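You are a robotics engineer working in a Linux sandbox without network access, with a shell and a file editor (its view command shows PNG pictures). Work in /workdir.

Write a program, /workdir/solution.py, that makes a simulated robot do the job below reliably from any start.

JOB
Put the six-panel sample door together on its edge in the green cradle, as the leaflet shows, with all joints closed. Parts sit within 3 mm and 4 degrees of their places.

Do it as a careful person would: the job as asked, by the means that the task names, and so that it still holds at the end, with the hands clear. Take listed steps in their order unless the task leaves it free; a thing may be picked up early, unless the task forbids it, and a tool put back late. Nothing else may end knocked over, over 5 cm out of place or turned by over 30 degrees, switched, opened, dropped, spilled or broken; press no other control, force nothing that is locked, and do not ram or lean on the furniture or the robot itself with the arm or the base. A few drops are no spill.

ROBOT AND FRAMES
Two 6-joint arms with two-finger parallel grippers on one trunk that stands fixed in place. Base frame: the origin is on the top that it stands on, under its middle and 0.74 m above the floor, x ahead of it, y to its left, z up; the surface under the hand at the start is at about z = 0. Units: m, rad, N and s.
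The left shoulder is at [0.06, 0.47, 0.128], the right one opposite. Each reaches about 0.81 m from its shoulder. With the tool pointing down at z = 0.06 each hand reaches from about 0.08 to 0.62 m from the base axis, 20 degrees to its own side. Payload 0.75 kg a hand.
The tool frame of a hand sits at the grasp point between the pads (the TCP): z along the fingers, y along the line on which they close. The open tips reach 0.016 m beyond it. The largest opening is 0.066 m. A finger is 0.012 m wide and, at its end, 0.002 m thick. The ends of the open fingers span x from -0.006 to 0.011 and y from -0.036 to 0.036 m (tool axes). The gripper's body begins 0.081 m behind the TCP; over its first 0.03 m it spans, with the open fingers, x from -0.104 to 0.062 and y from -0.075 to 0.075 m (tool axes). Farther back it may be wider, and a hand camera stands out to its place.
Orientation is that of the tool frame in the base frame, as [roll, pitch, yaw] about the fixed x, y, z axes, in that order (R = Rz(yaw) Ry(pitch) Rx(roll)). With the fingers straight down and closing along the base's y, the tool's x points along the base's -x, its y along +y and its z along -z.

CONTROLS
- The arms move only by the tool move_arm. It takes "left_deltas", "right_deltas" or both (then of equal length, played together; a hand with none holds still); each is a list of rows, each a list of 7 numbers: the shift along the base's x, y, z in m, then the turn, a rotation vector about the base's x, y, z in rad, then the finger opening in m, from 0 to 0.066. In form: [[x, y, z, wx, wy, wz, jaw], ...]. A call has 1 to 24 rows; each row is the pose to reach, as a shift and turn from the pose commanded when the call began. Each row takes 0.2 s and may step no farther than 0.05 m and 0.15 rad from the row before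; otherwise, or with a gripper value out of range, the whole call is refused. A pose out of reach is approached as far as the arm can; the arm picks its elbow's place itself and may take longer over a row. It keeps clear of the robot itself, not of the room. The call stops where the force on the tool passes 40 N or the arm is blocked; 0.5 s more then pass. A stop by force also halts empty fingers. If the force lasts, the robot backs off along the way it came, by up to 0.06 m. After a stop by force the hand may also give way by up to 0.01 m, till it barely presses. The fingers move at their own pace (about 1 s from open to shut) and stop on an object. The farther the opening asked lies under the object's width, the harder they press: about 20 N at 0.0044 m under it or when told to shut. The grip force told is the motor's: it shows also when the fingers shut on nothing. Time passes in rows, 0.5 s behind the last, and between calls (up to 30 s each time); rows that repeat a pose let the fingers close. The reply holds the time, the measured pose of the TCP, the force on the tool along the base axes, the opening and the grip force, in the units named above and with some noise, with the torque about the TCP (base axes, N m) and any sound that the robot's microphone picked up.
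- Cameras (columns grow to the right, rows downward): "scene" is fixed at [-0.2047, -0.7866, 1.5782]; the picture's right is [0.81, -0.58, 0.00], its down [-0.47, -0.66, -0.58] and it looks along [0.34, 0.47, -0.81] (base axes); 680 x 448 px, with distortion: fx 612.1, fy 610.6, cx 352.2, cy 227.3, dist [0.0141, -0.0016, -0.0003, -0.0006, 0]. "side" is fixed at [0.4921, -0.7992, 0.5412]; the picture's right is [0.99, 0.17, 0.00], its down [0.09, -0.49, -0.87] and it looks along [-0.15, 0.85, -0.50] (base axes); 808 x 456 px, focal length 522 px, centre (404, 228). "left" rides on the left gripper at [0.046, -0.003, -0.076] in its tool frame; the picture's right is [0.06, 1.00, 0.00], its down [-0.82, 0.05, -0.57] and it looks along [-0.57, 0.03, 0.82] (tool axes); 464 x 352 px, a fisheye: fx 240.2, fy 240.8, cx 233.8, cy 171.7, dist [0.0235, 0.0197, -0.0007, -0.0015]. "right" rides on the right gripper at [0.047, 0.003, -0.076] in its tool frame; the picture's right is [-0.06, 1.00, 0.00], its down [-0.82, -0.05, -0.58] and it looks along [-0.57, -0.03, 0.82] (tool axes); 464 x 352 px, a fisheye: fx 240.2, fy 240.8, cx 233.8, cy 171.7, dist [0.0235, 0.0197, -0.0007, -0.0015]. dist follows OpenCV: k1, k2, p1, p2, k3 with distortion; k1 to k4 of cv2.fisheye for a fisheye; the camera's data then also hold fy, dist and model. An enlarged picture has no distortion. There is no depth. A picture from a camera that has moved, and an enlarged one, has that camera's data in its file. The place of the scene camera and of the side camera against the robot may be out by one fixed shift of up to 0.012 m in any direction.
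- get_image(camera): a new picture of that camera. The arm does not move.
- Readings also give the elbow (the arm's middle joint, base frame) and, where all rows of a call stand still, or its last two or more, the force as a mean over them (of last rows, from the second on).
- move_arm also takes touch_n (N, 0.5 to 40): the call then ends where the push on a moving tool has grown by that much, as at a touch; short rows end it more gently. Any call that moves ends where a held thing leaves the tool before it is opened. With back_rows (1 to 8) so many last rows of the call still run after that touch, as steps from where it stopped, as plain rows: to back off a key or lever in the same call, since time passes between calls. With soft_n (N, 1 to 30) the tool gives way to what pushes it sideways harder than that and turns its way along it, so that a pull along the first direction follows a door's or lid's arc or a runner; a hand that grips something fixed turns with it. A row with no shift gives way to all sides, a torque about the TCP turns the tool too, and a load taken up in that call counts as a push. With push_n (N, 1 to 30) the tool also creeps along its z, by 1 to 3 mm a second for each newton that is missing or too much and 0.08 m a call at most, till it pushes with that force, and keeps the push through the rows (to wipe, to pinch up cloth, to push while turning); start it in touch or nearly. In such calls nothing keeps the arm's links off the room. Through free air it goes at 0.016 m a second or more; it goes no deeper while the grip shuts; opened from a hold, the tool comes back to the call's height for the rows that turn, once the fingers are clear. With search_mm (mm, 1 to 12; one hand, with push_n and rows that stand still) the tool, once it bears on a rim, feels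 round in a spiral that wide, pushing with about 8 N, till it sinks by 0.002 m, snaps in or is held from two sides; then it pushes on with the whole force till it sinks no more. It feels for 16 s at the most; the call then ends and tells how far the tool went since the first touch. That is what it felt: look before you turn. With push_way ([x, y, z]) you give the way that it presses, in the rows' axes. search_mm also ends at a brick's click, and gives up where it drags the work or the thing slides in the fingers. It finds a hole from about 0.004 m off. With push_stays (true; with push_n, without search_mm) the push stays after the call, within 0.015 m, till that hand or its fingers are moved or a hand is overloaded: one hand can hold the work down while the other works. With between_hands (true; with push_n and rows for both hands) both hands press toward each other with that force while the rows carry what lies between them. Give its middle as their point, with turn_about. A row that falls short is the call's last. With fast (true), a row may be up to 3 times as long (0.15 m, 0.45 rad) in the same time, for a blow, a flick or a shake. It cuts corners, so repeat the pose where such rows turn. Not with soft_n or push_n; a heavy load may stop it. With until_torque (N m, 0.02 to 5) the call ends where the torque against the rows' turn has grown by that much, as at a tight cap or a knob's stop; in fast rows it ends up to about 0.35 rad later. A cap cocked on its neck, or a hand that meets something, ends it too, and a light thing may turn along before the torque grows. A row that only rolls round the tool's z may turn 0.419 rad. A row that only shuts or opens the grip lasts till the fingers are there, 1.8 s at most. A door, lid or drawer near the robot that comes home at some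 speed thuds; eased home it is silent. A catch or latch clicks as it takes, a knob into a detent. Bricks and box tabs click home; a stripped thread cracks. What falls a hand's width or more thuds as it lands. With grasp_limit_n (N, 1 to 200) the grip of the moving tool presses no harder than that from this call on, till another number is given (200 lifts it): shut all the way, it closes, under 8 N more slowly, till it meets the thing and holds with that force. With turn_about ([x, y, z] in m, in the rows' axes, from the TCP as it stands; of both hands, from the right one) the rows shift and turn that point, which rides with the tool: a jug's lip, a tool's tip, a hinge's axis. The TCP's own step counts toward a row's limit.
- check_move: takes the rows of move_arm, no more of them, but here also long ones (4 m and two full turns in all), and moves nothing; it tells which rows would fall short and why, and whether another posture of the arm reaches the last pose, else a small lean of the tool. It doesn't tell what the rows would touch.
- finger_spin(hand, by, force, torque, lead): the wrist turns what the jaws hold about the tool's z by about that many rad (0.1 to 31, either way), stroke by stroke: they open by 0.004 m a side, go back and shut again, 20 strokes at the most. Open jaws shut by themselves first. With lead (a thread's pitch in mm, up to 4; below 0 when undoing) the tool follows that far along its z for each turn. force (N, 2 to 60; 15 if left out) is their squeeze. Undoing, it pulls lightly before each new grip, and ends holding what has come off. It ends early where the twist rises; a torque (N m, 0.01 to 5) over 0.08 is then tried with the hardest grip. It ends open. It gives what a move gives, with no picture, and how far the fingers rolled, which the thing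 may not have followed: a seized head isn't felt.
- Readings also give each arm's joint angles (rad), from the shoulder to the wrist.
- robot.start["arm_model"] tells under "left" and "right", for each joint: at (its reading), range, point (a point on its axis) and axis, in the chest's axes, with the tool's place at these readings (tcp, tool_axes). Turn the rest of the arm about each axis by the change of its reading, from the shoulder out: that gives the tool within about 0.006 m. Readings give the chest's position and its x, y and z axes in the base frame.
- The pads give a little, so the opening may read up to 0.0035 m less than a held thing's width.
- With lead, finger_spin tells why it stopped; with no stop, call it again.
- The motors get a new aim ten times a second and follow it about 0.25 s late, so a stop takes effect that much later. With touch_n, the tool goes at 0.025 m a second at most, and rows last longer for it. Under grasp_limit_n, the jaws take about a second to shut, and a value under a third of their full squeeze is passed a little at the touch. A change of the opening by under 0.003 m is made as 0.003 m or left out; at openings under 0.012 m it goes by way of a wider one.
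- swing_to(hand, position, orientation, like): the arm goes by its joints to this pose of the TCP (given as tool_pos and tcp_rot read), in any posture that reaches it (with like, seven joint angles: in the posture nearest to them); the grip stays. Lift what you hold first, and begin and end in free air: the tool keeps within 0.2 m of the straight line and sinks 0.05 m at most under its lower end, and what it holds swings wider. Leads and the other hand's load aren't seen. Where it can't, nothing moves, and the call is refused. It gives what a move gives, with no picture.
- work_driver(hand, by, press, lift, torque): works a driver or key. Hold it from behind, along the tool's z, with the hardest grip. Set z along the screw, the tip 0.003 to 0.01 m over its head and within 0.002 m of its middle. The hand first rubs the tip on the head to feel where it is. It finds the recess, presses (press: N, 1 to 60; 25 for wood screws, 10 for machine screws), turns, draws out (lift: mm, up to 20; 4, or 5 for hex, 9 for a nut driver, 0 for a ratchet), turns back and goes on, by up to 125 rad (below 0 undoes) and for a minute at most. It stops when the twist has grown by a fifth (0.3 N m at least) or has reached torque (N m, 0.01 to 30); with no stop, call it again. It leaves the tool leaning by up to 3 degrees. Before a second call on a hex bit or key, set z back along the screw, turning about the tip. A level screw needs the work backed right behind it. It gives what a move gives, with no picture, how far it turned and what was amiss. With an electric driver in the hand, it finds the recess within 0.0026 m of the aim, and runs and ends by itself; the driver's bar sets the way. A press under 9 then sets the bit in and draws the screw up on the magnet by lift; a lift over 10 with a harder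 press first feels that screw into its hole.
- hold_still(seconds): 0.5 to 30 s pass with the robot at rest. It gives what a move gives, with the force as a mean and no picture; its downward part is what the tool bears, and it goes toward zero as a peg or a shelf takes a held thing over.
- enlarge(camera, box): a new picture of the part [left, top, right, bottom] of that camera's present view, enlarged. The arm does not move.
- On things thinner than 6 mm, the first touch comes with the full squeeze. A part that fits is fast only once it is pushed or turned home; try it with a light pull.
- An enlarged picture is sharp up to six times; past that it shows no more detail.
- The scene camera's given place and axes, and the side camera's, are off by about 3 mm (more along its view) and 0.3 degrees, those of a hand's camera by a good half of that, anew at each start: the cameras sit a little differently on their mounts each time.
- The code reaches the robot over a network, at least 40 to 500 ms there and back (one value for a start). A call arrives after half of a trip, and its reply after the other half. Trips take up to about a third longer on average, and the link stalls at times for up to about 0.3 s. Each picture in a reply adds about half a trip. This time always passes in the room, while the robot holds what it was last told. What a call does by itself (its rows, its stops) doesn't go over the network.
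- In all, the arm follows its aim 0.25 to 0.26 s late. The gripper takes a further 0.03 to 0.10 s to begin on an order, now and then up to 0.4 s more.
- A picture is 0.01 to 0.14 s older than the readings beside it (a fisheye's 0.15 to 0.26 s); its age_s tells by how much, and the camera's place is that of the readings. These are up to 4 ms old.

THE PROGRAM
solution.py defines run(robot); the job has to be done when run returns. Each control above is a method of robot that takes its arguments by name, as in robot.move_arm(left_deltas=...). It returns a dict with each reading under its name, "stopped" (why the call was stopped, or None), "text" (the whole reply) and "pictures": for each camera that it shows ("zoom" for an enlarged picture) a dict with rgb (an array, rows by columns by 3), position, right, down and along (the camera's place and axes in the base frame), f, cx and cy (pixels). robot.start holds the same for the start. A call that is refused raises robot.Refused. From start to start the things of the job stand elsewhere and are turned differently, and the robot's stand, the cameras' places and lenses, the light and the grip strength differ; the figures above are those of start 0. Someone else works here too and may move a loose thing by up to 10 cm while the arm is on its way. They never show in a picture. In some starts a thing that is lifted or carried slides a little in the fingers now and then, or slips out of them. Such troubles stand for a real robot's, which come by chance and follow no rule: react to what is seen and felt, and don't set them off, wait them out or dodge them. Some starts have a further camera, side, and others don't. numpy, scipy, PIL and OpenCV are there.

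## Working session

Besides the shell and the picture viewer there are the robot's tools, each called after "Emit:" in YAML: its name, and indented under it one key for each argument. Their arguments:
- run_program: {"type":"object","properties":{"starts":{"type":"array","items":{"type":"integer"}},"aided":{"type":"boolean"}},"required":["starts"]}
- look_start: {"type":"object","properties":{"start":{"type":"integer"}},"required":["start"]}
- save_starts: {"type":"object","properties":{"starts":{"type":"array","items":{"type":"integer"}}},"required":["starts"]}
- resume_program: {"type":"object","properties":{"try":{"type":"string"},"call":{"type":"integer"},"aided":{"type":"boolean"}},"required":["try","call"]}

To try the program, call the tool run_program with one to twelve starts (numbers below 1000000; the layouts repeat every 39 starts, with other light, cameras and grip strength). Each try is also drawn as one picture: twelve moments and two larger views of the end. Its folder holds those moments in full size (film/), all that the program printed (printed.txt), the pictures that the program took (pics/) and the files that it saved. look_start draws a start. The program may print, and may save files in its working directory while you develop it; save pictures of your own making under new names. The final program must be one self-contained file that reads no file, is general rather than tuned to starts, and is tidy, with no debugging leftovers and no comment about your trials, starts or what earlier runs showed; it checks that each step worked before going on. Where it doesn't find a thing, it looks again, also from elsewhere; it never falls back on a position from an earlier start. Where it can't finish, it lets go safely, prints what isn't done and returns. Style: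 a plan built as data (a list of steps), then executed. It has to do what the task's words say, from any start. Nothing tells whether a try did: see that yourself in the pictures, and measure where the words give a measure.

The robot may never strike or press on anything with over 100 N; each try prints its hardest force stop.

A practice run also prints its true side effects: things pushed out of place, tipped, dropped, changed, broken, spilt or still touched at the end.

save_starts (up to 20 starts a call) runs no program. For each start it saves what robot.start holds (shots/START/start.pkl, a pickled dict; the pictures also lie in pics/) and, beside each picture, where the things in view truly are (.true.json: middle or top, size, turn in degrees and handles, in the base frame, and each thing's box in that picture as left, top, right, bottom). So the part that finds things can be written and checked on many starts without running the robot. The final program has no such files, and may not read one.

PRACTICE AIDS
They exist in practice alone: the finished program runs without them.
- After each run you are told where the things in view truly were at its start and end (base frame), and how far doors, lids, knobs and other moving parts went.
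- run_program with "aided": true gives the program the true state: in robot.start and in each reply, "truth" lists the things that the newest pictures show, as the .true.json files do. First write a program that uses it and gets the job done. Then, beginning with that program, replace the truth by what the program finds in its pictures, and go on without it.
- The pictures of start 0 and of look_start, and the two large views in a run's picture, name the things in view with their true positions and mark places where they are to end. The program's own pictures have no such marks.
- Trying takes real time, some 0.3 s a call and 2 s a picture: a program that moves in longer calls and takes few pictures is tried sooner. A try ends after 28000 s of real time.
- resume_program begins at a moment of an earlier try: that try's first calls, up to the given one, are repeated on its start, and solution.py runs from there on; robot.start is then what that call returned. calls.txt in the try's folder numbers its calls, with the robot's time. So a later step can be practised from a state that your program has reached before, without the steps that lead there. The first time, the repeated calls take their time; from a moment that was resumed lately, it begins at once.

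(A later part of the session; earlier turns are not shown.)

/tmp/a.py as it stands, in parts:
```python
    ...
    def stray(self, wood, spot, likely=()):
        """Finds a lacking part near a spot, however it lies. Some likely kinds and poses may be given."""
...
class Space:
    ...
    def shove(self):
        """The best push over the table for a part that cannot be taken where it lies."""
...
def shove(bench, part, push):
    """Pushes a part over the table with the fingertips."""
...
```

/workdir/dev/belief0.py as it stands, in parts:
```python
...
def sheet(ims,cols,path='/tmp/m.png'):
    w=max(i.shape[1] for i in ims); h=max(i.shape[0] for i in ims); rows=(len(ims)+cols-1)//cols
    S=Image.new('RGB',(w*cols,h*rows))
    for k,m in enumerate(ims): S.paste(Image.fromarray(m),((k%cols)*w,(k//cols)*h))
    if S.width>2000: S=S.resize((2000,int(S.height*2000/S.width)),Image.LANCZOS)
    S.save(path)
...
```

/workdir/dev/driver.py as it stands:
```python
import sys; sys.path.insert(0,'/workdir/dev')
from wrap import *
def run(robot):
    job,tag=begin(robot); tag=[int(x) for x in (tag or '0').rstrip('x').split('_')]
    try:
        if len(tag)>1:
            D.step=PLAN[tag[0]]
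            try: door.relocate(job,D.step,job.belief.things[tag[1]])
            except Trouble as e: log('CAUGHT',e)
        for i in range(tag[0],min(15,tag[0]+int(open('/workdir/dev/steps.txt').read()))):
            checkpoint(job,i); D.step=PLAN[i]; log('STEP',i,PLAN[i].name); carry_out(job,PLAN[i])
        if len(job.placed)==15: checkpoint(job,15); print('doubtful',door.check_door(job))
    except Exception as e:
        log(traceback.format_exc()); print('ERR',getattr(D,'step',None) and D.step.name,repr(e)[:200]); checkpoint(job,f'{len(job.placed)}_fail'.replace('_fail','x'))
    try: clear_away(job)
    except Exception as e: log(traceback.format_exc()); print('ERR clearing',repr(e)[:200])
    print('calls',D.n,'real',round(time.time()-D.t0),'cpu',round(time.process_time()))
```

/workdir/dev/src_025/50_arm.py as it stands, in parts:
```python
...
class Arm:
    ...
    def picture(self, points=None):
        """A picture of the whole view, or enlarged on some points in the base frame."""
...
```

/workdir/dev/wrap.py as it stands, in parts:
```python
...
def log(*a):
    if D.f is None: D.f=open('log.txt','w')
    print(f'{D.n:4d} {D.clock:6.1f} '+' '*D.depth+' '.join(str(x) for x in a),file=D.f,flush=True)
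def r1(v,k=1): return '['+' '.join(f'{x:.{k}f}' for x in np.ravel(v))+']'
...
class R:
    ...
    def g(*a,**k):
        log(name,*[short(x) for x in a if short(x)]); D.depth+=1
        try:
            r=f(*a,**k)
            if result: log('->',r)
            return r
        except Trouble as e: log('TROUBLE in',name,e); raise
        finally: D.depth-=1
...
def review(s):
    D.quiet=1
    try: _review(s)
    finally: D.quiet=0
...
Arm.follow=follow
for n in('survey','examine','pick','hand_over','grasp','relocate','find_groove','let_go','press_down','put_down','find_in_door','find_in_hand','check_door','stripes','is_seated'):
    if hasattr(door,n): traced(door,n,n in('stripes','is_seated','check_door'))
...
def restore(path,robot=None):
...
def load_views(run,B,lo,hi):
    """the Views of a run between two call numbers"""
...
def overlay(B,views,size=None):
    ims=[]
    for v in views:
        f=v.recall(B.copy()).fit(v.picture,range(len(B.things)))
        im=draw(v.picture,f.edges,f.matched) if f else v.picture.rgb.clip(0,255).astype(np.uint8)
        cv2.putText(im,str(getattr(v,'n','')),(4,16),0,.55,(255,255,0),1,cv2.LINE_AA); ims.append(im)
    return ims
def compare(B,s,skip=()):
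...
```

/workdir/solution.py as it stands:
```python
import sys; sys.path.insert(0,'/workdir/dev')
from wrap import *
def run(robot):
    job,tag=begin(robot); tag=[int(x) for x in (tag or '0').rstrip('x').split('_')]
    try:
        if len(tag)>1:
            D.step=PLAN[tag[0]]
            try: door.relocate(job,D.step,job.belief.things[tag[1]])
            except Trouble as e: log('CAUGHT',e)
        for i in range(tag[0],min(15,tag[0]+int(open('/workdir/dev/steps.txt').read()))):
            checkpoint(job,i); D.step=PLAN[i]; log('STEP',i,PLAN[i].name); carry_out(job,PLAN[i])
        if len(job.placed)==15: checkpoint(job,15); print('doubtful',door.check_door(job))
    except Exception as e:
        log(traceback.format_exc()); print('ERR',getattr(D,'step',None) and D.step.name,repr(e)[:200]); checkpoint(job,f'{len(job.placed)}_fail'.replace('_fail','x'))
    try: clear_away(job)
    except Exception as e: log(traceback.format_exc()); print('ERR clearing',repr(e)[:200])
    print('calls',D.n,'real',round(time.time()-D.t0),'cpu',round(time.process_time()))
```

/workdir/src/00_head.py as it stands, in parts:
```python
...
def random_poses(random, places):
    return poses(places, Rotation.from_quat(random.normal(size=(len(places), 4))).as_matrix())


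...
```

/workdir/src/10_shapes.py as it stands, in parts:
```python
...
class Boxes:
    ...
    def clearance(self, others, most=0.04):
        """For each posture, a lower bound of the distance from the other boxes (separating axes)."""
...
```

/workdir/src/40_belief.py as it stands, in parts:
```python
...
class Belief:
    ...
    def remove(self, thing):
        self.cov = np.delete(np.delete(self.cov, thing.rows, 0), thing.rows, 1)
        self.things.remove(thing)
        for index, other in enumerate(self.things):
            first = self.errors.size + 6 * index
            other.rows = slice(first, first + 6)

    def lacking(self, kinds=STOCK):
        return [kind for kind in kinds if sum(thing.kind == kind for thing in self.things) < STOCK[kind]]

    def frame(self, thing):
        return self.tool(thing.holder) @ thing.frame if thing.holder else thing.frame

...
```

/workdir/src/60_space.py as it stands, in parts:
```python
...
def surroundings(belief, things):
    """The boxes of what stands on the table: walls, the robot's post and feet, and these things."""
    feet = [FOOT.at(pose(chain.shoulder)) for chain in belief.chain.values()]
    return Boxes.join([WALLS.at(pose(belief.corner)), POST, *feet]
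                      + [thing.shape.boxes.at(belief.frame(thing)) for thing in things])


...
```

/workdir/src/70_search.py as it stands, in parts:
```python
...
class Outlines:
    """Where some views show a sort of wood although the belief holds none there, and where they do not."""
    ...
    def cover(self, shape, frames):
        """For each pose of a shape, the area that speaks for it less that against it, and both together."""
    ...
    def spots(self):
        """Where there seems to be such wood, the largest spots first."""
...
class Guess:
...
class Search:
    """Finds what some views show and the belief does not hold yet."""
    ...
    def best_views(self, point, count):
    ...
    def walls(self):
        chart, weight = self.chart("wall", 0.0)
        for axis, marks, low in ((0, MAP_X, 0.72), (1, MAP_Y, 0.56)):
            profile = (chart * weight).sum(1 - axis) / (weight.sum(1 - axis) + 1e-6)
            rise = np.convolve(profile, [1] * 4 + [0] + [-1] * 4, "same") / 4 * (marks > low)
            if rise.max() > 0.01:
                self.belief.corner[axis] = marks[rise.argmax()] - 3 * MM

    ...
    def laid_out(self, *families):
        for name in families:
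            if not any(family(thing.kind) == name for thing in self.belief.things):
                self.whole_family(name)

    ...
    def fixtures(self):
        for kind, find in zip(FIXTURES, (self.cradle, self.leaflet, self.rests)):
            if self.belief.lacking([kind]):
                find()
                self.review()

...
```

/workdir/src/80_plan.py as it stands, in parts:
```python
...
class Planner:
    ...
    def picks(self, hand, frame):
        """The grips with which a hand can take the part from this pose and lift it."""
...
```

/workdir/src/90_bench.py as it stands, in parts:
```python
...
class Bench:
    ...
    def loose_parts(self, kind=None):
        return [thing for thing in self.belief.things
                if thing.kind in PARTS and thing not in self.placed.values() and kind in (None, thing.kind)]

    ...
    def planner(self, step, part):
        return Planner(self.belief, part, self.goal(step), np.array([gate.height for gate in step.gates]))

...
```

```bash
cd /workdir; cat dev/belief0.py | head -60; cat dev/t_search.py | head -50; cat dev/t_plan.py; cat dev/top.py; cat dev/lv.sh; cat dev/fake.py | head -60
```

```text
# free-camera fitting used to measure shapes and the arms' errors
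import sys,time,pickle,json; sys.path.insert(0,'/workdir/dev'); import lib
lib.load(); from door import *
import door
from PIL import Image
np.set_printoptions(linewidth=200,suppress=True,precision=2)
KIND={'door stile':'stile','large door panel':'large panel','small door panel':'small panel','panel rest':'rest','door leaflet':'leaflet'}
def true_bodies(start):
    out=[]
    for t in json.load(open('/workdir/dev/truth0.json'))[str(start%39)]:
        k=KIND.get(t['name'],t['name'])
        if k in('rest','leaflet'): continue
        T=pose(t['centre'])@spin(EZ,t['yaw'])
        if t['tilt']==90: T=T@spin(EX,-90)
        if 'panel' in k: T[2,3]=0.0423
        out.append([k,T])
    L=[T for k,T in out if k=='large panel']; S=[T for k,T in out if k=='small panel']
    for s in S:
        m=min(L,key=lambda T:np.linalg.norm(T[:3,3]-s[:3,3])); out.append(['rest',shifted(m,[0,0,-m[2,3]])])
    return out
def read_tool(st,h): return pose(st[h+'_tool_pos'],Rotation.from_euler('xyz',st[h+'_tcp_rot']).as_matrix())
def hand_bodies(tool,w):
    return [(FINGER,tool@pose([0,w/2,0])),(FINGER,tool@pose([0,-w/2,0],np.diag([1.,-1,1])))]
def draw(pic,edges,matched,shift=None,scale=1):
    im=np.clip(pic.rgb,0,255).astype(np.uint8); im=cv2.resize(im,None,fx=scale,fy=scale)
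    for i in range(len(edges.pixel)):
        p=edges.pixel[i]+(0 if shift is None else shift[i])*edges.across[i]; a=(p+0.5-edges.along[i]*2)*scale-0.5; b=(p+0.5+edges.along[i]*2)*scale-0.5
        col=((0,255,0) if edges.mixed[i] else (0,255,255)) if matched[i]>0.5 else ((255,0,0) if edges.mixed[i] else (255,0,255))
        cv2.line(im,tuple((a*16).astype(int).tolist()),tuple((b*16).astype(int).tolist()),col,1,cv2.LINE_AA,4)
    return im
def sheet(ims,cols,path='/tmp/m.png'):
    w=max(i.shape[1] for i in ims); h=max(i.shape[0] for i in ims); rows=(len(ims)+cols-1)//cols
    S=Image.new('RGB',(w*cols,h*rows))
    for k,m in enumerate(ims): S.paste(Image.fromarray(m),((k%cols)*w,(k//cols)*h))
    if S.width>2000: S=S.resize((2000,int(S.height*2000/S.width)),Image.LANCZOS)
    S.save(path)
rng=np.random.default_rng(0)
def fit_free(p,things,sig_cam,sig_thing,e0=np.zeros(6),wide=True):
    """camera error e (tool-origin, base axes) and planar thing errors"""
    pic=Picture(p['name'],p); h=p['name']; tool0=read_tool(p['st'],h); M=inverse(tool0)@pic.frame
    n=len(things); G=np.r_[sig_cam,np.tile(sig_thing,n)]; u=np.zeros(6+3*n)
    for rnd in range(3):
        x=G*u; tool=moved(tool0,e0+x[:6])
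        bodies=[(SHAPES[k],moved(T,np.r_[x[6+3*i:8+3*i],0,0,0,x[8+3*i]])) for i,(k,T) in enumerate(things)]+hand_bodies(tool,p['st'][h+'_gripper_width'])
        E=Edges(pic,tool@M,bodies,np.arange(n))
        if len(E.pixel)<3: return dict(e=e0,matched=np.zeros(0))
        J=np.zeros((len(E.pixel),len(u))); J[:,:6]=-E.rows@adjoint(pose(tool[:3,3]))
        for i in range(n):
            m=E.body==i; J[m,6+3*i:9+3*i]=(E.rows[m]@adjoint(pose(bodies[i][1][:3,3])))[:,[0,1,5]]
        B=J*G; off=-B@u; sd=np.linalg.norm(B,axis=1)
        if rnd==0 and wide:
            E.seek(np.clip(3*sd,5,110)); us=guess_widely(E,B,off,rng)
            rs=[settle(E,B,off,v,(4,3,2,1.5)) for v in us]; u=max(rs,key=lambda r:E.score(off+B@r[0],1.5*E.blur)-.5*r[0]@r[0])[0]
        else:
            E.seek(np.full(len(sd),10.)); u,info,matched=settle(E,B,off,u,(4,3,2,1.5,1.5))
    C=np.linalg.inv(info)*G*G[:,None]
    return dict(pic=pic,E=E,matched=matched,shift=off+B@u,e=e0+(G*u)[:6],x=G*u,C=C,J=J)
import os; os.environ['OMP_NUM_THREADS']='1'; os.environ['OPENBLAS_NUM_THREADS']='1'
import sys,pickle,glob; sys.path.insert(0,'/workdir/dev')
from belief0 import *
cv2.setNumThreads(1)
def compare(B,s):
    TB=true_bodies(s); pairs=[]
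    for k,T in TB:
        c=[t for t in B.things if t.kind==k]
        if not c: pairs.append((k,T,None)); continue
        pairs.append((k,T,min(c,key=lambda t:np.linalg.norm(t.frame[:3,3]-T[:3,3]))))
    ok=[(T[:2,3],t.frame[:2,3]) for k,T,t in pairs if t and np.linalg.norm(t.frame[:3,3]-T[:3,3])<.03]
    a=np.array([p[0]@[1,1j] for p in ok]); b=np.array([p[1]@[1,1j] for p in ok]); r=((a-a.mean())*np.conj(b-b.mean())).sum(); r/=abs(r)
    sh=a.mean()-r*b.mean(); G=pose([sh.real,sh.imag,0])@spin(EZ,np.degrees(np.angle(r))); worst=np.zeros(6); bad=[]
    for k,T,t in pairs:
        if t is None: bad.append(k+' missing'); continue
        e=min((gap(G@t.frame@S,T) for S in HALF_TURNS),key=lambda e:np.linalg.norm(e[3:]))/spread(1,1)
        if np.abs(e[:3]).max()>3 or np.abs(e[3:]).max()>4: bad.append((k,e.round(1).tolist()))
        else: worst=np.maximum(worst,np.abs(e))
    return f'gauge {(a-b).mean()*1e3:.1f} {np.degrees(np.angle(r)):.2f} worst {worst.round(1)} BAD {bad}'
def overlay(B,views):
    ims=[]
    for v in views:
        f=v.recall(B.copy()).fit(v.picture,range(len(B.things)))
        ims.append(draw(v.picture,f.edges,f.matched) if f else v.picture.rgb.astype(np.uint8))
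    return ims
if __name__=='__main__':
  for s in eval(sys.argv[1]):
    st,pics=pickle.load(open(glob.glob(f'/workdir/runs/*_start{s}/survey.pkl')[-1],'rb')); B=Belief(st); views=[]; t0=time.time()
    for p,a,o in pics:
        p.rgb=p.rgb.astype(np.float32); B.angles=dict(a); B.angles[p.hand]=B.chain[p.hand].solve(p.frame@inverse(B.mount[p.hand]))[0]; B.opening=o; views.append(View(B,p))
    S=Search(B,views); lack=S.everything(); S.walls()
    L=[t for t in B.things if t.kind=='leaflet']; C=[t for t in B.things if t.kind=='cradle']
    print(s,round(time.time()-t0),lack,B.corner[:2]*1e3,'leaf',L and (L[0].frame[:2,3]*1e3,(turn_of(L[0].frame)[2]/DEG).round(1)),compare(B,s),flush=True)
    pickle.dump(B,open(f'/workdir/dev/beliefs/{s}.pkl','wb'))
    if len(sys.argv)>2:
        if sys.argv[2]=='o': sheet(overlay(B,views),5)
        else:
            B.things=[t for t in B.things if t.kind in('cradle',)]
            sheet([np.repeat((np.clip(S.chart(k,h)[0]*g,0,1)*255).astype(np.uint8)[::-1,::-1,None],3,2) for k,h,g in(('wood',.011,1),('paper',.002,1),('wall',0,10),('green',.012,1))],2)
import os; os.environ['OMP_NUM_THREADS']='1'; os.environ['OPENBLAS_NUM_THREADS']='1'
import sys,pickle; sys.path.insert(0,'/workdir/dev')
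from belief0 import *
def desc(T): return f"z{np.round(T[:3,2],2)} x{np.round(T[:3,0],1)}"
V=len(sys.argv)>2
for s in eval(sys.argv[1]):
    B=pickle.load(open(f'/workdir/dev/beliefs/{s}.pkl','rb')); cr=[t for t in B.things if t.kind=='cradle'][0]
    for t in B.things:
        t.shape=SHAPES[t.kind]
        if t.kind=='stile' and t.frame[0,2]<0: t.frame=t.frame@spin(EY,180)
        if t.kind=='end rail' and t.frame[1,0]>0: t.frame=t.frame@spin(EZ,180)
    out=[]
    for st in PLAN:
        t0=time.time(); best=Choice(np.inf); goal=cr.frame@st.place; bp=None
        for part in [t for t in B.things if t.kind==st.kind and t.place is None]:
            P=Planner(B,part,goal,np.array([g.height for g in st.gates]))
            for h in HANDS:
                c=P.choose(h,P.picks(h),best)
                if c is not best: best,bp,BP=c,part,P
        if bp is None: out.append(f'NO({st.name} {np.round(part.frame[:2,3]*1e3)})'); bp=part
        else:
            out.append(f"{best.cost:.0f}{'' if best.meeting is None else 'h'}")
            if V:
                g=best.grip if best.meeting is None else best.next_grip; h=best.hand if best.meeting is None else other(best.hand)
                c,tu,lg=BP.best_fits(h,np.array([g],GRIP).view(np.recarray))
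                print(f"  {st.name:20s} {time.time()-t0:4.1f}s cost {best.cost:5.1f} {best.hand[0]}{'' if best.meeting is None else '>'+h[0]} pick {desc(bp.frame@best.grip.frame)} at {np.round(carry(best.grip.frame,PAD)*1e3)} fit {c[0]:.1f} w{g.width*1e3:.0f} {desc(st.place@tu[0]@g.frame)} at {np.round(carry(tu[0]@g.frame,PAD)*1e3)} letgo {lg[0]*1e3:.0f}",flush=True)
        bp.frame=goal; bp.place=st.place
    print(s,' '.join(out),flush=True)
# one line a step: calls, hand-overs, strokes and troubles
import sys,re,glob
for d in sorted(glob.glob(f'/workdir/runs/{sys.argv[1]}')):
    out=[]; 
    for l in open(d+'/log.txt'):
        m=re.match(r' *(\d+) +[\d.]+ +(.*)',l)
        if not m: continue
        n,t=m.groups()
        if t.startswith('STEP'): out.append(f' |{t.split()[1]}@{n} ')
        elif t.startswith('pick'): out.append('P'+re.search('(left|right) w',t).group(1)[0])
        elif t.startswith('hand_over'): out.append('H')
        elif t.startswith('stroke '): out.append('.')
        elif t.startswith('relocate'): out.append('R')
        elif t.startswith('survey'): out.append('S')
        elif t.startswith('press_down'): out.append(f'<press@{n}>')
        elif t.startswith('!!'): out.append(f'<{"DROP" if "held thing" in t else t[3:50]}@{n}>')
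        elif t.startswith('CAUGHT'):
            w=t.split(': ',1)[-1]; w='lost '+w.split(' is ')[0][2:] if 'not where' in w else 'nogo' if 'not go in' in w else 'nopick' if 'lies so' in w else 'nohold' if 'not held' in w else w[:30]
            if out[-1]!=f'<{w}@{n}>': out.append(f'<{w}@{n}>')
        elif t=='-> False': out.append(f'<unseated@{n}>')
    print(d.split('/')[-1],''.join(out),'end@'+n)
#!/bin/bash
# compact log view: lv.sh RUN FROM TO [pattern]
awk -v a=$2 -v b=$3 '$1+0>=a && $1+0<=b && $1 ~ /^[0-9]+$/' /workdir/runs/$1/log.txt | grep -E "${4:-.}" | grep -v 'CHECKPOINT' | sed -E 's/^ *([0-9]+) +[0-9.]+ /\1/; s/-0\.0/0/g; s/([ [-])0\.0/\10/g; s/([ [-])0\./\1./g; s/  +/ /g' | cut -c1-${W:-150}
# a stand-in robot without physics, for catching slips of the pen
import sys,pickle; sys.path.insert(0,'/workdir/dev')
import numpy as np
from scipy.spatial.transform import Rotation as Ro
class Fake:
    class Refused(Exception): pass
    def __init__(s,n):
        s.start=pickle.load(open(f'/workdir/shots/{n}/start.pkl','rb')); s.st=dict(s.start); s.M={}
        for h in('left','right'):
            c=s.start['pictures'][h]; R=Ro.from_euler('xyz',s.st[h+'_tcp_rot']).as_matrix(); s.M[h]=(R.T@(c['position']-s.st[h+'_tool_pos']),R.T@np.array([c['right'],c['down'],c['along']]).T)
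    def move_arm(s,**k):
        for h in('left','right'):
            rows=k.get(h+'_deltas')
            if rows:
                a=np.vstack([np.zeros(7),rows]); assert np.linalg.norm(np.diff(a[:,:3],axis=0),axis=1).max()<=.05
                r=Ro.from_rotvec(a[:,3:6]); assert (r[1:]*r[:-1].inv()).magnitude().max()<=.15
                s.st[h+'_tool_pos']=np.array(s.st[h+'_tool_pos'])+rows[-1][:3]; s.st[h+'_tcp_rot']=(r[-1]*Ro.from_euler('xyz',s.st[h+'_tcp_rot'])).as_euler('xyz'); s.st[h+'_gripper_width']=rows[-1][6]
        return dict(s.st)
    def enlarge(s,camera,box):
        h=camera; R=Ro.from_euler('xyz',s.st[h+'_tcp_rot']).as_matrix(); A=R@s.M[h][1]
        return dict(pictures=dict(zoom=dict(rgb=np.full((464,464,3),128,np.uint8),position=s.st[h+'_tool_pos']+R@s.M[h][0],right=A[:,0],down=A[:,1],along=A[:,2],f=250,cx=232,cy=270)))
```

```bash
cd /workdir; ls runs/025_start23 runs/025_start23/ck runs/025_start9/ck runs/025_start4/ck; head -40 runs/025_start23/log.txt | cut -c1-160; du -sh runs; df -h . | tail -1
```

```text
runs/025_start23:
calls.txt
ck
film
film.png
log.txt
pics
printed.txt
rec.pkl
solution.py

runs/025_start23/ck:
0.pkl
0x.pkl

runs/025_start4/ck:
0.pkl
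1.pkl
2.pkl
3.pkl
4.pkl
5.pkl
6.pkl
7.pkl
8.pkl
9.pkl
9_17_532.pkl
9x.pkl

runs/025_start9/ck:
0.pkl
1.pkl
2.pkl
3.pkl
4.pkl
5.pkl
5_3_314.pkl
5_4_335.pkl
5_7_304.pkl
5x.pkl
   0    0.0 CHECKPOINT 0
   0    0.0 STEP 0 bottom stile
   0    0.0 survey
  30   52.3  examine
  76  170.0  examine
 110  237.3  examine
 115  249.9  TROUBLE in survey not found: end rail
 115  249.9 CAUGHT bottom stile: not found: end rail
 115  249.9 survey
 145  309.4  examine
 179  379.2  examine
 213  454.6  examine
 218  470.7  TROUBLE in survey not found: end rail
 218  470.7 CAUGHT bottom stile: not found: end rail
 218  470.7 survey
 247  526.2  examine
 282  599.6  examine
 316  674.7  examine
 319  684.5  TROUBLE in survey not found: end rail
 319  684.5 CAUGHT bottom stile: not found: end rail
 319  684.5 survey
 348  743.9  examine
 382  813.5  examine
 416  885.0  examine
 421  898.4  TROUBLE in survey not found: end rail
 421  898.4 CAUGHT bottom stile: not found: end rail
 421  898.4 survey
 450  953.4  examine
 484 1021.9  examine
 516 1093.2  examine
 521 1107.9  TROUBLE in survey not found: end rail
 521 1107.9 CAUGHT bottom stile: not found: end rail
 521 1107.9 survey
 550 1164.6  examine
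 585 1240.5  examine
 617 1308.6  examine
 622 1324.0  TROUBLE in survey not found: end rail
 622 1324.0 CAUGHT bottom stile: not found: end rail
 622 1324.0 survey
 651 1379.3  examine
5.3G	runs
/dev/vda        252G  7.3G   74G   9% /
```

```bash
cd /workdir; sed -i "s/for n in('survey','examine','pick'/for n in('survey','shove','track_down','straddle','pick'/" dev/wrap.py
cat > dev/t_survey.py <<'EOF'
import sys; sys.path.insert(0,'/workdir/dev')
from wrap import *
for run in sys.argv[1:]:
    s=int(run.split('start')[1]); job=restore(f'/workdir/runs/{run}/ck/0.pkl'); B=job.belief; t0=time.time()
    lines=open(f'/workdir/runs/{run}/log.txt').read().splitlines()
    n1=next((int(l.split()[0]) for l in lines if 'examine' in l),30); n2=next(int(l.split()[0]) for l in lines if 'find_groove' in l or 'TROUBLE' in l)
    views=load_views(run,B,0,n2); S=Search(B,[v for v in views if v.n<=n1])
    S.fixtures(); S.walls(); t1=time.time(); S.laid_out('stile','rail'); t2=time.time()
    a=B.lacking(); sp=Outlines(B,S.views,OAK).spots(); t3=time.time()
    S.views+=[v for v in views if v.n>n1][:12]; S.review(); S.laid_out('stile','rail','muntin')
    print(run,len(views),f'{t1-t0:.0f} {t2-t1:.0f} {t3-t2:.0f} {time.time()-t3:.0f}s',a,'spots',[r1(p*1e3,0) for p in sp],'lack',B.lacking(),compare(B,s),flush=True)
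EOF
(python dev/t_survey.py 025_start23 025_start17 025_start19 025_start20 025_start24 025_start25 > /tmp/a.txt 2>&1 &
python dev/t_survey.py 025_start26 025_start28 025_start29 025_start30 025_start4 025_start9 > /tmp/b.txt 2>&1; wait); cat /tmp/a.txt /tmp/b.txt
```

```text
025_start23 53 7 9 1 7s ['long muntin', 'short muntin'] spots ['[451 -49 23]', '[455 111 9]', '[562 315 15]', '[517 343 65]', '[409 19 80]', '[547 44 49]'] lack [] n17 gauge 4-1j -0.2 worst [1.5 2.3 2.4 1.2 2.1 1.1] BAD large panel[395 -409][-2 3 -1 -0 0 -0] large panel[301 -348][3 6 -1 -0 0 1] end rail[336 442][0 -3 -0 0 0 -0] middle rail[233 370][1 -3 -0 0 0 0]
025_start17 18 7 10 1 6s ['long muntin', 'short muntin'] spots ['[582 504 23]', '[589 359 25]', '[479 524 16]', '[563 179 60]', '[561 158 47]'] lack [] n17 gauge 10-6j 0.2 worst [1.1 1.3 0.7 0.5 1.6 0.9] BAD large panel[322 -345][1 1 -4 -1 -2 0] large panel[278 -327][0 1 -1 -1 -4 -0] small panel[233 -309][2 1 -3 0 0 -0]
025_start19 20 7 10 1 6s ['long muntin', 'short muntin'] spots ['[460 221 9]', '[466 372 12]', '[394 470 9]', '[554 77 50]', '[549 52 50]'] lack [] n17 gauge 4+3j 0.4 worst [1.6 2.4 1.2 0.9 1.2 0.9] BAD large panel[435 -337][-1 8 -1 -0 1 -0] large panel[295 -361][2 7 0 1 -0 -0] large panel[247 -370][1 1 -1 3 -4 -0] end rail[254 479][1 -4 -0 0 0 -0] long muntin[465 377][-1 -3 0 -0 0 -0] short muntin[393 473][-1 -3 -0 -0 -0 0]
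025_start20 19 6 9 1 6s ['long muntin', 'short muntin'] spots ['[492 151 14]', '[503 241 10]', '[588 311 11]', '[445 221 80]', '[573 46 51]'] lack [] n17 gauge 4-3j -0.0 worst [1.8 2.1 0.4 0.3 1.6 0.5] BAD large panel[307 -406][3 5 -3 0 -1 1] large panel[261 -394][1 1 -1 -0 -5 -1] small panel[214 -382][2 1 -1 1 -3 1] end rail[387 478][1 -3 -0 0 -0 0]
025_start24 18 7 9 1 6s ['long muntin', 'short muntin'] spots ['[587 362 25]', '[448 424 15]', '[509 202 11]', '[597 110 56]', '[462 273 80]', '[11 -370 50]'] lack [] n17 gauge 0+1j -0.6 worst [2.5 2.4 1.9 1.9 1.1 1.1] BAD large panel[294 -332][5 4 -4 -2 1 2] end rail[292 522][1 -3 0 -0 -0 -0]
025_start25 20 6 8 1 6s ['long muntin', 'short muntin'] spots ['[527 -16 11]', '[506 454 18]', '[607 66 50]', '[503 2 50]', '[608 84 50]'] lack [] n17 gauge -3-1j 0.1 worst [1.8 2.1 0.8 1.0 2.7 1.1] BAD large panel[314 -349][3 -0 -1 -0 1 1]
025_start26 19 7 10 1 6s ['long muntin', 'short muntin'] spots ['[547 377 20]', '[458 536 19]', '[647 431 8]', '[541 130 57]', '[544 105 50]', '[592 371 50]'] lack [] n17 gauge 1-3j -1.2 worst [2.1 2.1 1.6 1.1 1.9 1.1] BAD large panel[322 -290][5 -8 1 -3 -4 1] large panel[274 -286][1 3 -3 1 -1 0]
025_start28 20 7 9 1 6s ['long muntin', 'short muntin'] spots ['[517 255 17]', '[472 390 16]', '[483 534 16]', '[600 128 65]', '[414 473 80]', '[600 101 50]'] lack [] n17 gauge -5+0j 0.1 worst [1.2 2.5 0.9 0.8 1.6 0.5] BAD large panel[249 -317][2 -0 -3 0 1 0]
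025_start29 18 6 9 1 6s ['long muntin', 'short muntin'] spots ['[471 294 16]', '[492 134 11]', '[598 400 26]', '[442 226 80]', '[581 165 52]', '[583 189 57]'] lack [] n17 gauge 1+1j 0.3 worst [2.2 2.2 1.3 1.1 1.5 1.1] BAD large panel[322 -361][2 7 -1 -0 1 -0] end rail[297 451][1 -3 -0 0 0 0]
025_start30 20 7 9 1 6s ['long muntin', 'short muntin'] spots ['[498 183 8]', '[499 525 16]', '[413 278 11]', '[9 -377 50]', '[58 -365 80]', '[-24 -393 25]'] lack [] n17 gauge -2-2j -0.4 worst [1.5 1.5 1.1 1.2 1.1 0.7] BAD large panel[294 -337][3 6 -1 -0 1 1] large panel[247 -329][3 5 -1 1 -1 0] end rail[268 496][0 -3 -0 0 0 -0] long muntin[510 533][-1 -4 0 -0 -0 -0]
025_start4 21 7 10 1 6s ['long muntin', 'short muntin'] spots ['[536 305 20]', '[437 476 11]', '[10 -369 50]', '[-27 -378 25]', '[560 132 63]', '[565 110 50]'] lack [] n17 gauge 2-0j -0.5 worst [2.5 2.1 2.3 1.0 2.5 1.0] BAD large panel[347 -338][-1 4 -2 -0 5 -1]
025_start9 23 7 9 1 7s ['long muntin', 'short muntin'] spots ['[504 145 10]', '[495 310 10]', '[586 375 29]', '[591 69 51]', '[595 92 50]', '[597 126 67]'] lack [] n17 gauge -5+2j 0.1 worst [2.2 1.5 0.9 1.9 2.5 0.9] BAD large panel[289 -338][1 2 -3 4 -0 -0] small panel[241 -341][1 2 -2 2 -3 -1] end rail[279 441][1 -3 -0 0 0 -0]
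```

```bash
cd /workdir; cat > dev/t_stray.py <<'EOF'
import sys; sys.path.insert(0,'/workdir/dev')
from wrap import *
run,ck,lo,hi=sys.argv[1],sys.argv[2],int(sys.argv[3]),int(sys.argv[4])
job=restore(f'/workdir/runs/{run}/ck/{ck}.pkl'); B=job.belief; part=B.things[int(ck.split('_')[1])]; B.remove(part)
views=load_views(run,B,lo,hi); print(part.kind,r1(part.frame[:3,3]*1e3),[v.n for v in views]); t0=time.time()
S=Search(B,views); S.review(); wood=part.shape.material[0]
sp=Outlines(B,views,wood).spots(); print([r1(p*1e3,0) for p in sp],time.time()-t0)
_w=Search.weigh
def weigh(s,g,v):
    m,r=_w(s,g,v); print('  ',g.kind,r1(g.frame[:3,3]*1e3,0),'up',r1(g.frame[2,:3],2),f'merit {m:.1f}',r1(r.frame[:3,3]*1e3,0),r1(r.frame[2,:3],2),r1(Outlines(B,v,wood).cover(SHAPES[g.kind],r.frame[None])[:,0]*1e4)); return m,r
Search.weigh=weigh
for p in sp:
    t=S.stray(wood,p); print(r1(p*1e3,0),t and (r1(t.frame[:3,3]*1e3),r1(t.frame[2,:3],2)),time.time()-t0)
    if t: sheet(overlay(B,S.best_views(t.frame[:3,3],6)),3); break
EOF
python dev/t_stray.py 025_start9 5_4_335 336 440;  python dev/t_stray.py 025_start4 9_17_532 533 600; cp /tmp/m.png /tmp/m4.png; W=120 bash dev/lv.sh 025_start4 525 600 'LOST|FOUND|find|survey|exam|CAUGHT'
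```

```text
large panel [291.2 -141.4 403.6] [337, 339, 341, 344, 346, 348, 350, 352, 354, 356, 358, 361, 363, 365, 367, 369, 371, 373, 375, 379, 381, 383, 385, 387, 389, 391, 393, 396, 398, 400, 402, 404, 406, 408, 410, 413, 415, 417, 419, 421, 423, 425, 427, 430, 433, 435, 437, 439]
['[281 -276 25]', '[233 -313 62]', '[321 -374 8]', '[320 -339 14]'] 6.319131374359131
   large panel [274 -305 63] up [-0.56 -0.79 -0.25] merit -5.7 [277 -305 63] [-0.57 -0.81 -0.15] [8.1 16.2]
   large panel [280 -311 41] up [-0.00 0.13 -0.99] merit 1.8 [278 -308 42] [0.04 0.21 -0.98] [5.8 11.8]
   large panel [273 -276 69] up [1.00 -0.04 0.01] merit -3.1 [273 -276 69] [1.00 -0.04 0.01] [6.3 10.1]
[281 -276 25] ('[292.0 -286.0 36.5]', '[0.04 0.28 -0.96]') 11.795893907546997
short muntin [401.2 43.2 268.3] [534, 536, 540, 542]
[] 0.592461109161377
532CAUGHT middle muntin: a short muntin is not where it was
532LOST short muntin [401 43 268]
532 find_in_door middle muntin
542FOUND short muntin [405 21 113] up [02 .25 .97]
542CAUGHT middle muntin: no short muntin lies so that it can be taken and fitted
542CAUGHT middle muntin: no short muntin lies so that it can be taken and fitted
542CAUGHT middle muntin: no short muntin lies so that it can be taken and fitted
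542CAUGHT middle muntin: no short muntin lies so that it can be taken and fitted
542CAUGHT middle muntin: no short muntin lies so that it can be taken and fitted
542CAUGHT middle muntin: no short muntin lies so that it can be taken and fitted
542CAUGHT middle muntin: no short muntin lies so that it can be taken and fitted
542CAUGHT middle muntin: no short muntin lies so that it can be taken and fitted
542CAUGHT middle muntin: no short muntin lies so that it can be taken and fitted
```

```bash
cd /workdir; python dev/t_stray.py 025_start9 5_4_335 336 440 >/dev/null; grep -i panel runs/025_start9/printed.txt | head; ls runs/025_start9/
```

```text
ERR lower left panel Trouble('not found: large panel')
calls.txt
ck
film
film.png
log.txt
ov
pics
printed.txt
rec.pkl
see
solution.py
```

View /tmp/m.png

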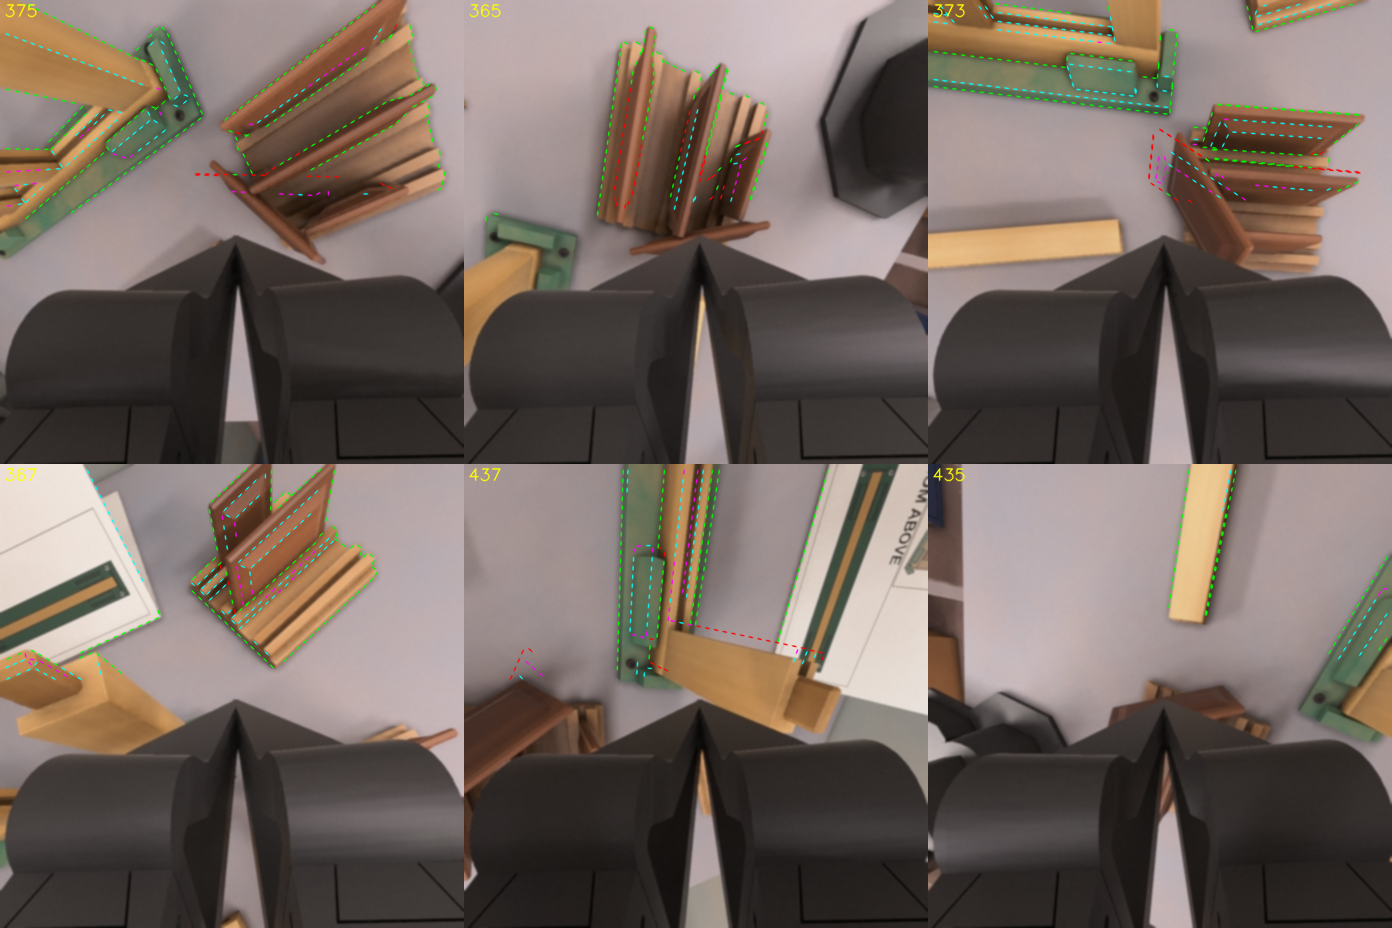

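```bash
cd /workdir; cat > /tmp/t.py <<'EOF'
import sys; sys.path.insert(0,'/workdir/dev')
from wrap import *
run,ck,lo,hi='025_start9','5_4_335',336,440
job=restore(f'/workdir/runs/{run}/ck/{ck}.pkl'); B=job.belief; part=B.things[int(ck.split('_')[1])]; B.remove(part)
views=load_views(run,B,lo,hi); S=Search(B,views); S.review(); wood=WALNUT
spot=np.array([.281,-.276,.025]); v=S.best_views(spot,5); O=Outlines(B,v,wood); sh=SHAPES['large panel']
print([x.n for x in v])
rng=np.random.default_rng(1)
fr=random_poses(rng,np.array([.262,-.282,.049])+rng.normal(0,.004,(6000,3))); c=O.cover(sh,fr); solid=surroundings(B,B.things)
for i in np.argsort(-c[0])[:5]:
    m,g=S.weigh(Guess('large panel',fr[i],np.r_[[.004]*3,[.15]*3]),v)
    print(r1(c[:,i]*1e4),r1(fr[i][:3,3]*1e3),r1(fr[i][:3,:3].T,2),f'{m:.1f}',r1(g.frame[:3,3]*1e3),r1(g.frame[:3,:3].T,2),r1(O.cover(sh,g.frame[None])[:,0]*1e4),r1(sh.boxes.at(g.frame[None]).clearance(solid,0.0)*1e3), r1((np.abs(g.frame[2,:3])@sh.high-g.frame[2,3])*1e3))
ims=[]
for (p,cam,d,o),x in zip(O.layers,v):
    ims.append(cv2.resize(np.dstack([np.clip(-o,0,1),np.clip(o,0,1),0*o])*255,(464,464),interpolation=cv2.INTER_NEAREST).astype(np.uint8))
sheet(ims+[x.picture.rgb.clip(0,255).astype(np.uint8) for x in v],5)
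EOF
python /tmp/t.py
```

```text
[375, 373, 410, 367, 437]
[5.7 16.7] [267.4 -280.9 51.4] [0.47 -0.31 0.82 0.71 -0.41 -0.56 0.52 0.86 0.03] -3.2 [265.3 -275.9 39.0] [0.70 -0.07 0.71 0.56 -0.56 -0.60 0.45 0.82 -0.35] [-10.4 25.3] [-18.4] [18.3]
[5.5 16.0] [263.5 -288.5 53.4] [0.90 0.44 0.01 -0.41 0.82 0.40 0.17 -0.36 0.92] -3.2 [262.9 -284.7 51.5] [0.94 0.31 -0.11 -0.19 0.79 0.58 0.27 -0.53 0.80] [-0.9 19.0] [-16.9] [-14.9]
[5.1 14.0] [273.4 -281.1 44.6] [-0.58 -0.06 -0.81 0.56 -0.75 -0.34 -0.59 -0.66 0.47] 3.8 [268.0 -279.8 39.1] [-0.69 -0.09 -0.72 0.43 -0.85 -0.30 -0.59 -0.51 0.63] [11.7 14.2] [-24.6] [25.2]
[4.9 11.2] [265.2 -280.3 43.0] [0.36 -0.25 0.90 -0.52 0.75 0.41 -0.78 -0.62 0.14] -1.0 [271.5 -273.8 50.9] [0.33 -0.05 0.94 -0.46 0.86 0.21 -0.82 -0.51 0.26] [-4.0 12.7] [-17.6] [14.0]
[4.9 10.1] [259.4 -280.3 50.2] [0.42 -0.08 0.90 -0.80 0.43 0.41 -0.42 -0.90 0.12] -1.0 [260.4 -279.4 50.0] [0.51 -0.05 0.86 -0.72 0.52 0.46 -0.47 -0.85 0.23] [-2.1 11.7] [-16.9] [10.7]
```

View /tmp/m.png

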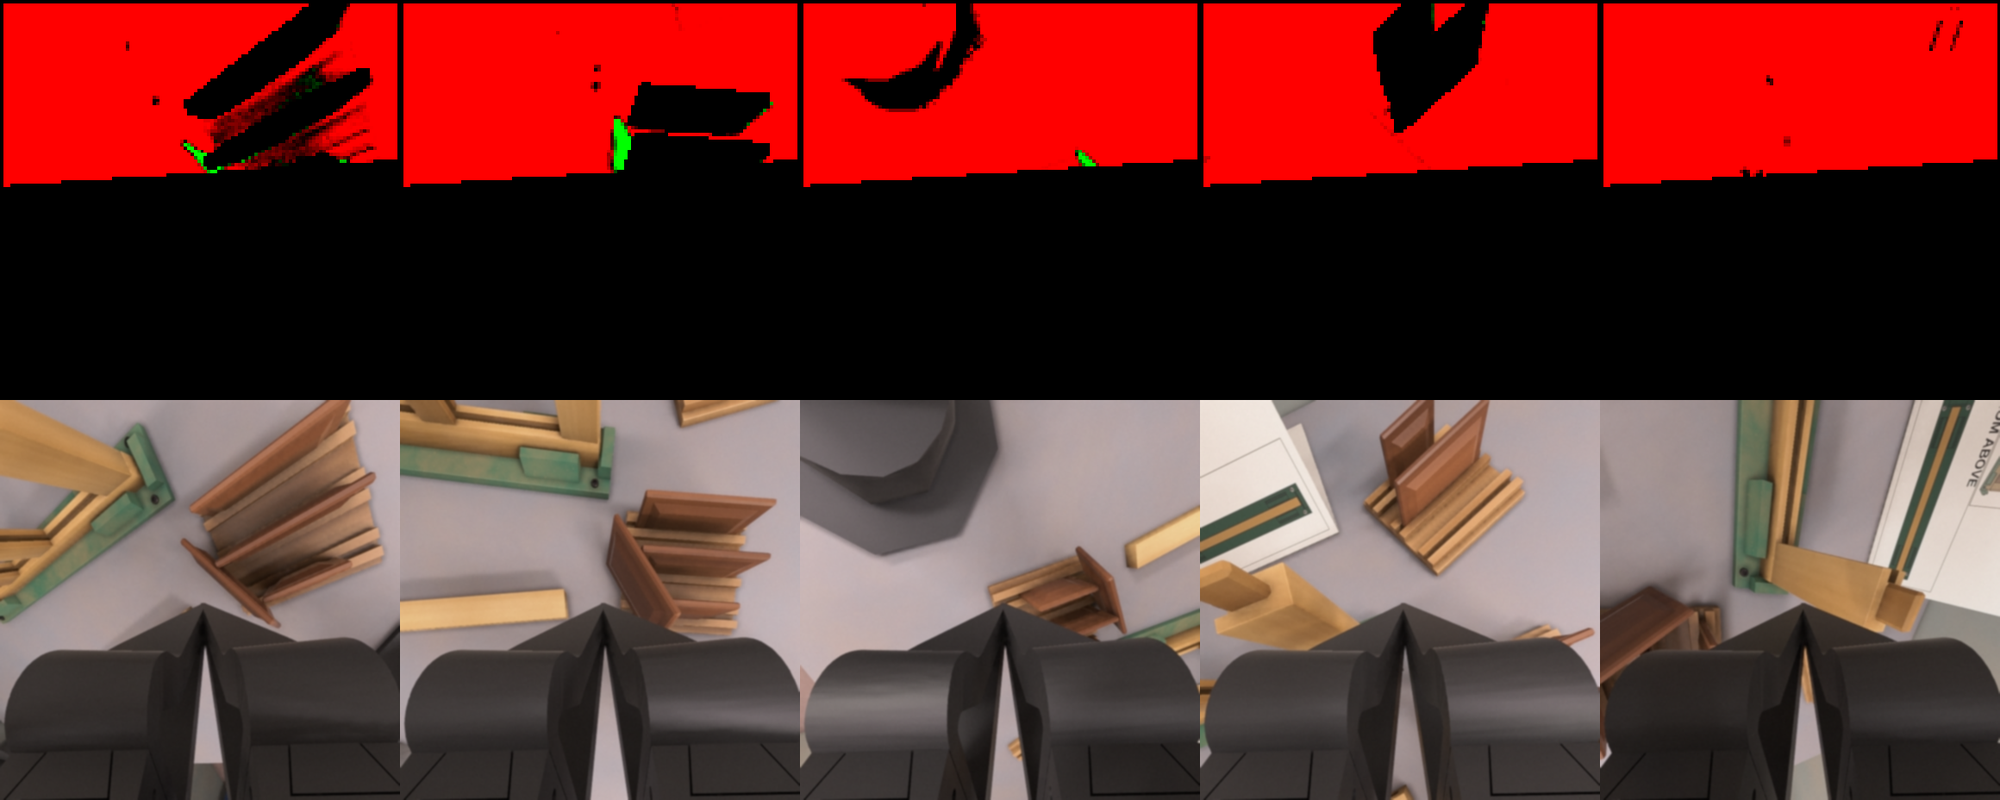

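```bash
cd /workdir; ls runs/025_start29/ck runs/025_start30/ck runs/023_start11/ck runs/024_start17/ck; cat > dev/t_shove.py <<'EOF'
import sys; sys.path.insert(0,'/workdir/dev')
from wrap import *
for a in sys.argv[1:]:
    job=restore(f'/workdir/runs/{a}.pkl'); B=job.belief; step=PLAN[len(job.placed)]; print(a,step.name)
    for part in job.loose_parts(step.kind):
        t0=time.time(); P=job.planner(step,part); pk=[P.picks(h,part.frame).cost.min(initial=99) for h in HANDS]; t1=time.time(); s=P.shove()
        print('  ',part.kind,r1(part.frame[:3,3]*1e3,0),'up',r1(part.frame[2,:3],1),'picks',r1(pk),f'{t1-t0:.1f}s','shove',f'{s.cost:.1f}',s.hand,s.hand and (r1(s.way,2),s.far,round(s.slack,3),r1((part.frame@s.tool)[:3,3]*1e3,0),r1((part.frame@s.tool)[:3,2],2)),f'{time.time()-t1:.1f}s',flush=True)
EOF
python dev/t_shove.py 025_start29/ck/2x 025_start30/ck/3x 023_start11/ck/9x
```

```text
runs/023_start11/ck:
0.pkl
1.pkl
2.pkl
3.pkl
4.pkl
5.pkl
6.pkl
7.pkl
8.pkl
9.pkl

runs/025_start29/ck:
0.pkl
1.pkl
2.pkl
2_15_164.pkl
2x.pkl

runs/025_start30/ck:
0.pkl
1.pkl
2.pkl
2_13_172.pkl
3.pkl
3x.pkl
025_start29/ck/2x left middle rail
   middle rail [246 351 10] up [0.0 -1.0 0.0] picks [99.0 99.0] 0.4s shove inf None None 0.7s
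   middle rail [246 306 10] up [-0.0 -1.0 0.0] picks [99.0 99.0] 0.2s shove 1.8 left ('[1.00 -0.02 0.00]', np.float64(0.12), np.float64(0.015), '[141 300 23]', '[0.05 0.42 -0.91]') 2.9s
025_start30/ck/3x right middle rail
   middle rail [645 320 10] up [0.0 -1.0 0.0] picks [99.0 99.0] 0.1s shove 0.8 left ('[-0.91 0.42 0.00]', np.float64(0.12), np.float64(0.017), '[678 303 22]', '[0.25 -0.22 -0.94]') 1.1sls: cannot access 'runs/024_start17/ck': No such file or directory
Traceback (most recent call last):
  File "/workdir/dev/t_shove.py", line 4, in <module>
    job=restore(f'/workdir/runs/{a}.pkl'); B=job.belief; step=PLAN[len(job.placed)]; print(a,step.name)
  File "/workdir/dev/wrap.py", line 140, in restore
    job,n=pickle.load(open(path,'rb'))
                      ~~~~^^^^^^^^^^^
FileNotFoundError: [Errno 2] No such file or directory: '/workdir/runs/023_start11/ck/9x.pkl'
```

```bash
cd /workdir; grep -H 'CHECKPOINT [0-9]*x' runs/025_start{29,30,4,9}/log.txt; grep -H 'STEP 9' runs/023_start11/log.txt
printf '%s\n' /workdir/runs/025_start29/ck/2x.pkl /workdir/runs/025_start30/ck/3x.pkl /workdir/runs/025_start9/ck/5_4_335.pkl /workdir/runs/025_start4/ck/9_17_532.pkl /workdir/runs/023_start11/ck/9.pkl > dev/resume.txt; echo 2 > dev/steps.txt; cp dev/driver.py solution.py; tail -3 runs/025_start29/calls.txt
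```

```text
runs/025_start29/log.txt: 172  331.8 CHECKPOINT 2x
runs/025_start30/log.txt: 213  378.3 CHECKPOINT 3x
runs/025_start4/log.txt: 542  910.5 CHECKPOINT 9x
runs/025_start9/log.txt:1092 2066.7 CHECKPOINT 5x
runs/023_start11/log.txt: 435  795.7 STEP 9 middle muntin
171 331.8 s move_arm
172 332.0 s enlarge
173 343.0 s move_arm
```

Emit:
resume_program:
  try: "025_start29"
  call: 172

```text
start 29: the program ran to its end; ended at 508 s after 91 calls; force stops 0; side effects: none; picture: runs/026_start29/film.png
truly, at the start (base frame, m): door stile middle [0.248, -0.022, 0.01], turned -91.0 degrees; door stile middle [0.31, -0.059, 0.01], turned -87.0 degrees; end rail middle [0.332, 0.229, 0.01], turned -86.0 degrees; middle rail middle [0.246, 0.353, 0.01], turned -87.0 degrees; middle rail middle [0.338, 0.297, 0.01], turned -91.0 degrees; end rail middle [0.297, 0.451, 0.01], turned -82.0 degrees; long muntin middle [0.613, 0.406, 0.012], turned 29.0 degrees; short muntin middle [0.493, 0.137, 0.012], turned 92.0 degrees; long muntin middle [0.474, 0.297, 0.012], turned -108.0 degrees; large door panel middle [0.322, -0.361, 0.042], turned -86.0 degrees; small door panel middle [0.226, -0.367, 0.042], turned -86.0 degrees; large door panel middle [0.274, -0.364, 0.042], turned -86.0 degrees; large door panel middle [0.541, -0.359, 0.042], turned -95.0 degrees; small door panel middle [0.589, -0.363, 0.042], turned -95.0 degrees; large door panel middle [0.493, -0.355, 0.042], turned -95.0 degrees; panel rest middle [0.274, -0.364, 0.01], turned -86.0 degrees
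truly, at the end (base frame, m): door stile middle [0.248, -0.022, 0.01], turned -91.0 degrees; door stile middle [0.403, -0.031, 0.028], turned -90.0 degrees; end rail middle [0.403, 0.151, 0.107], turned -88.0 degrees; middle rail middle [0.404, -0.075, 0.107], turned -89.0 degrees; middle rail middle [0.404, 0.013, 0.107], turned -90.0 degrees; end rail middle [0.297, 0.451, 0.01], turned -82.0 degrees; long muntin middle [0.613, 0.406, 0.012], turned 29.0 degrees; short muntin middle [0.493, 0.137, 0.012], turned 92.0 degrees; long muntin middle [0.474, 0.297, 0.012], turned -108.0 degrees; large door panel middle [0.322, -0.361, 0.042], turned -86.0 degrees; small door panel middle [0.226, -0.367, 0.042], turned -86.0 degrees; large door panel middle [0.274, -0.364, 0.042], turned -86.0 degrees; large door panel middle [0.541, -0.359, 0.042], turned -95.0 degrees; small door panel middle [0.589, -0.363, 0.042], turned -95.0 degrees; large door panel middle [0.493, -0.355, 0.042], turned -95.0 degrees; panel rest middle [0.274, -0.364, 0.01], turned -86.0 degrees
calls 263 real 325 cpu 12
```

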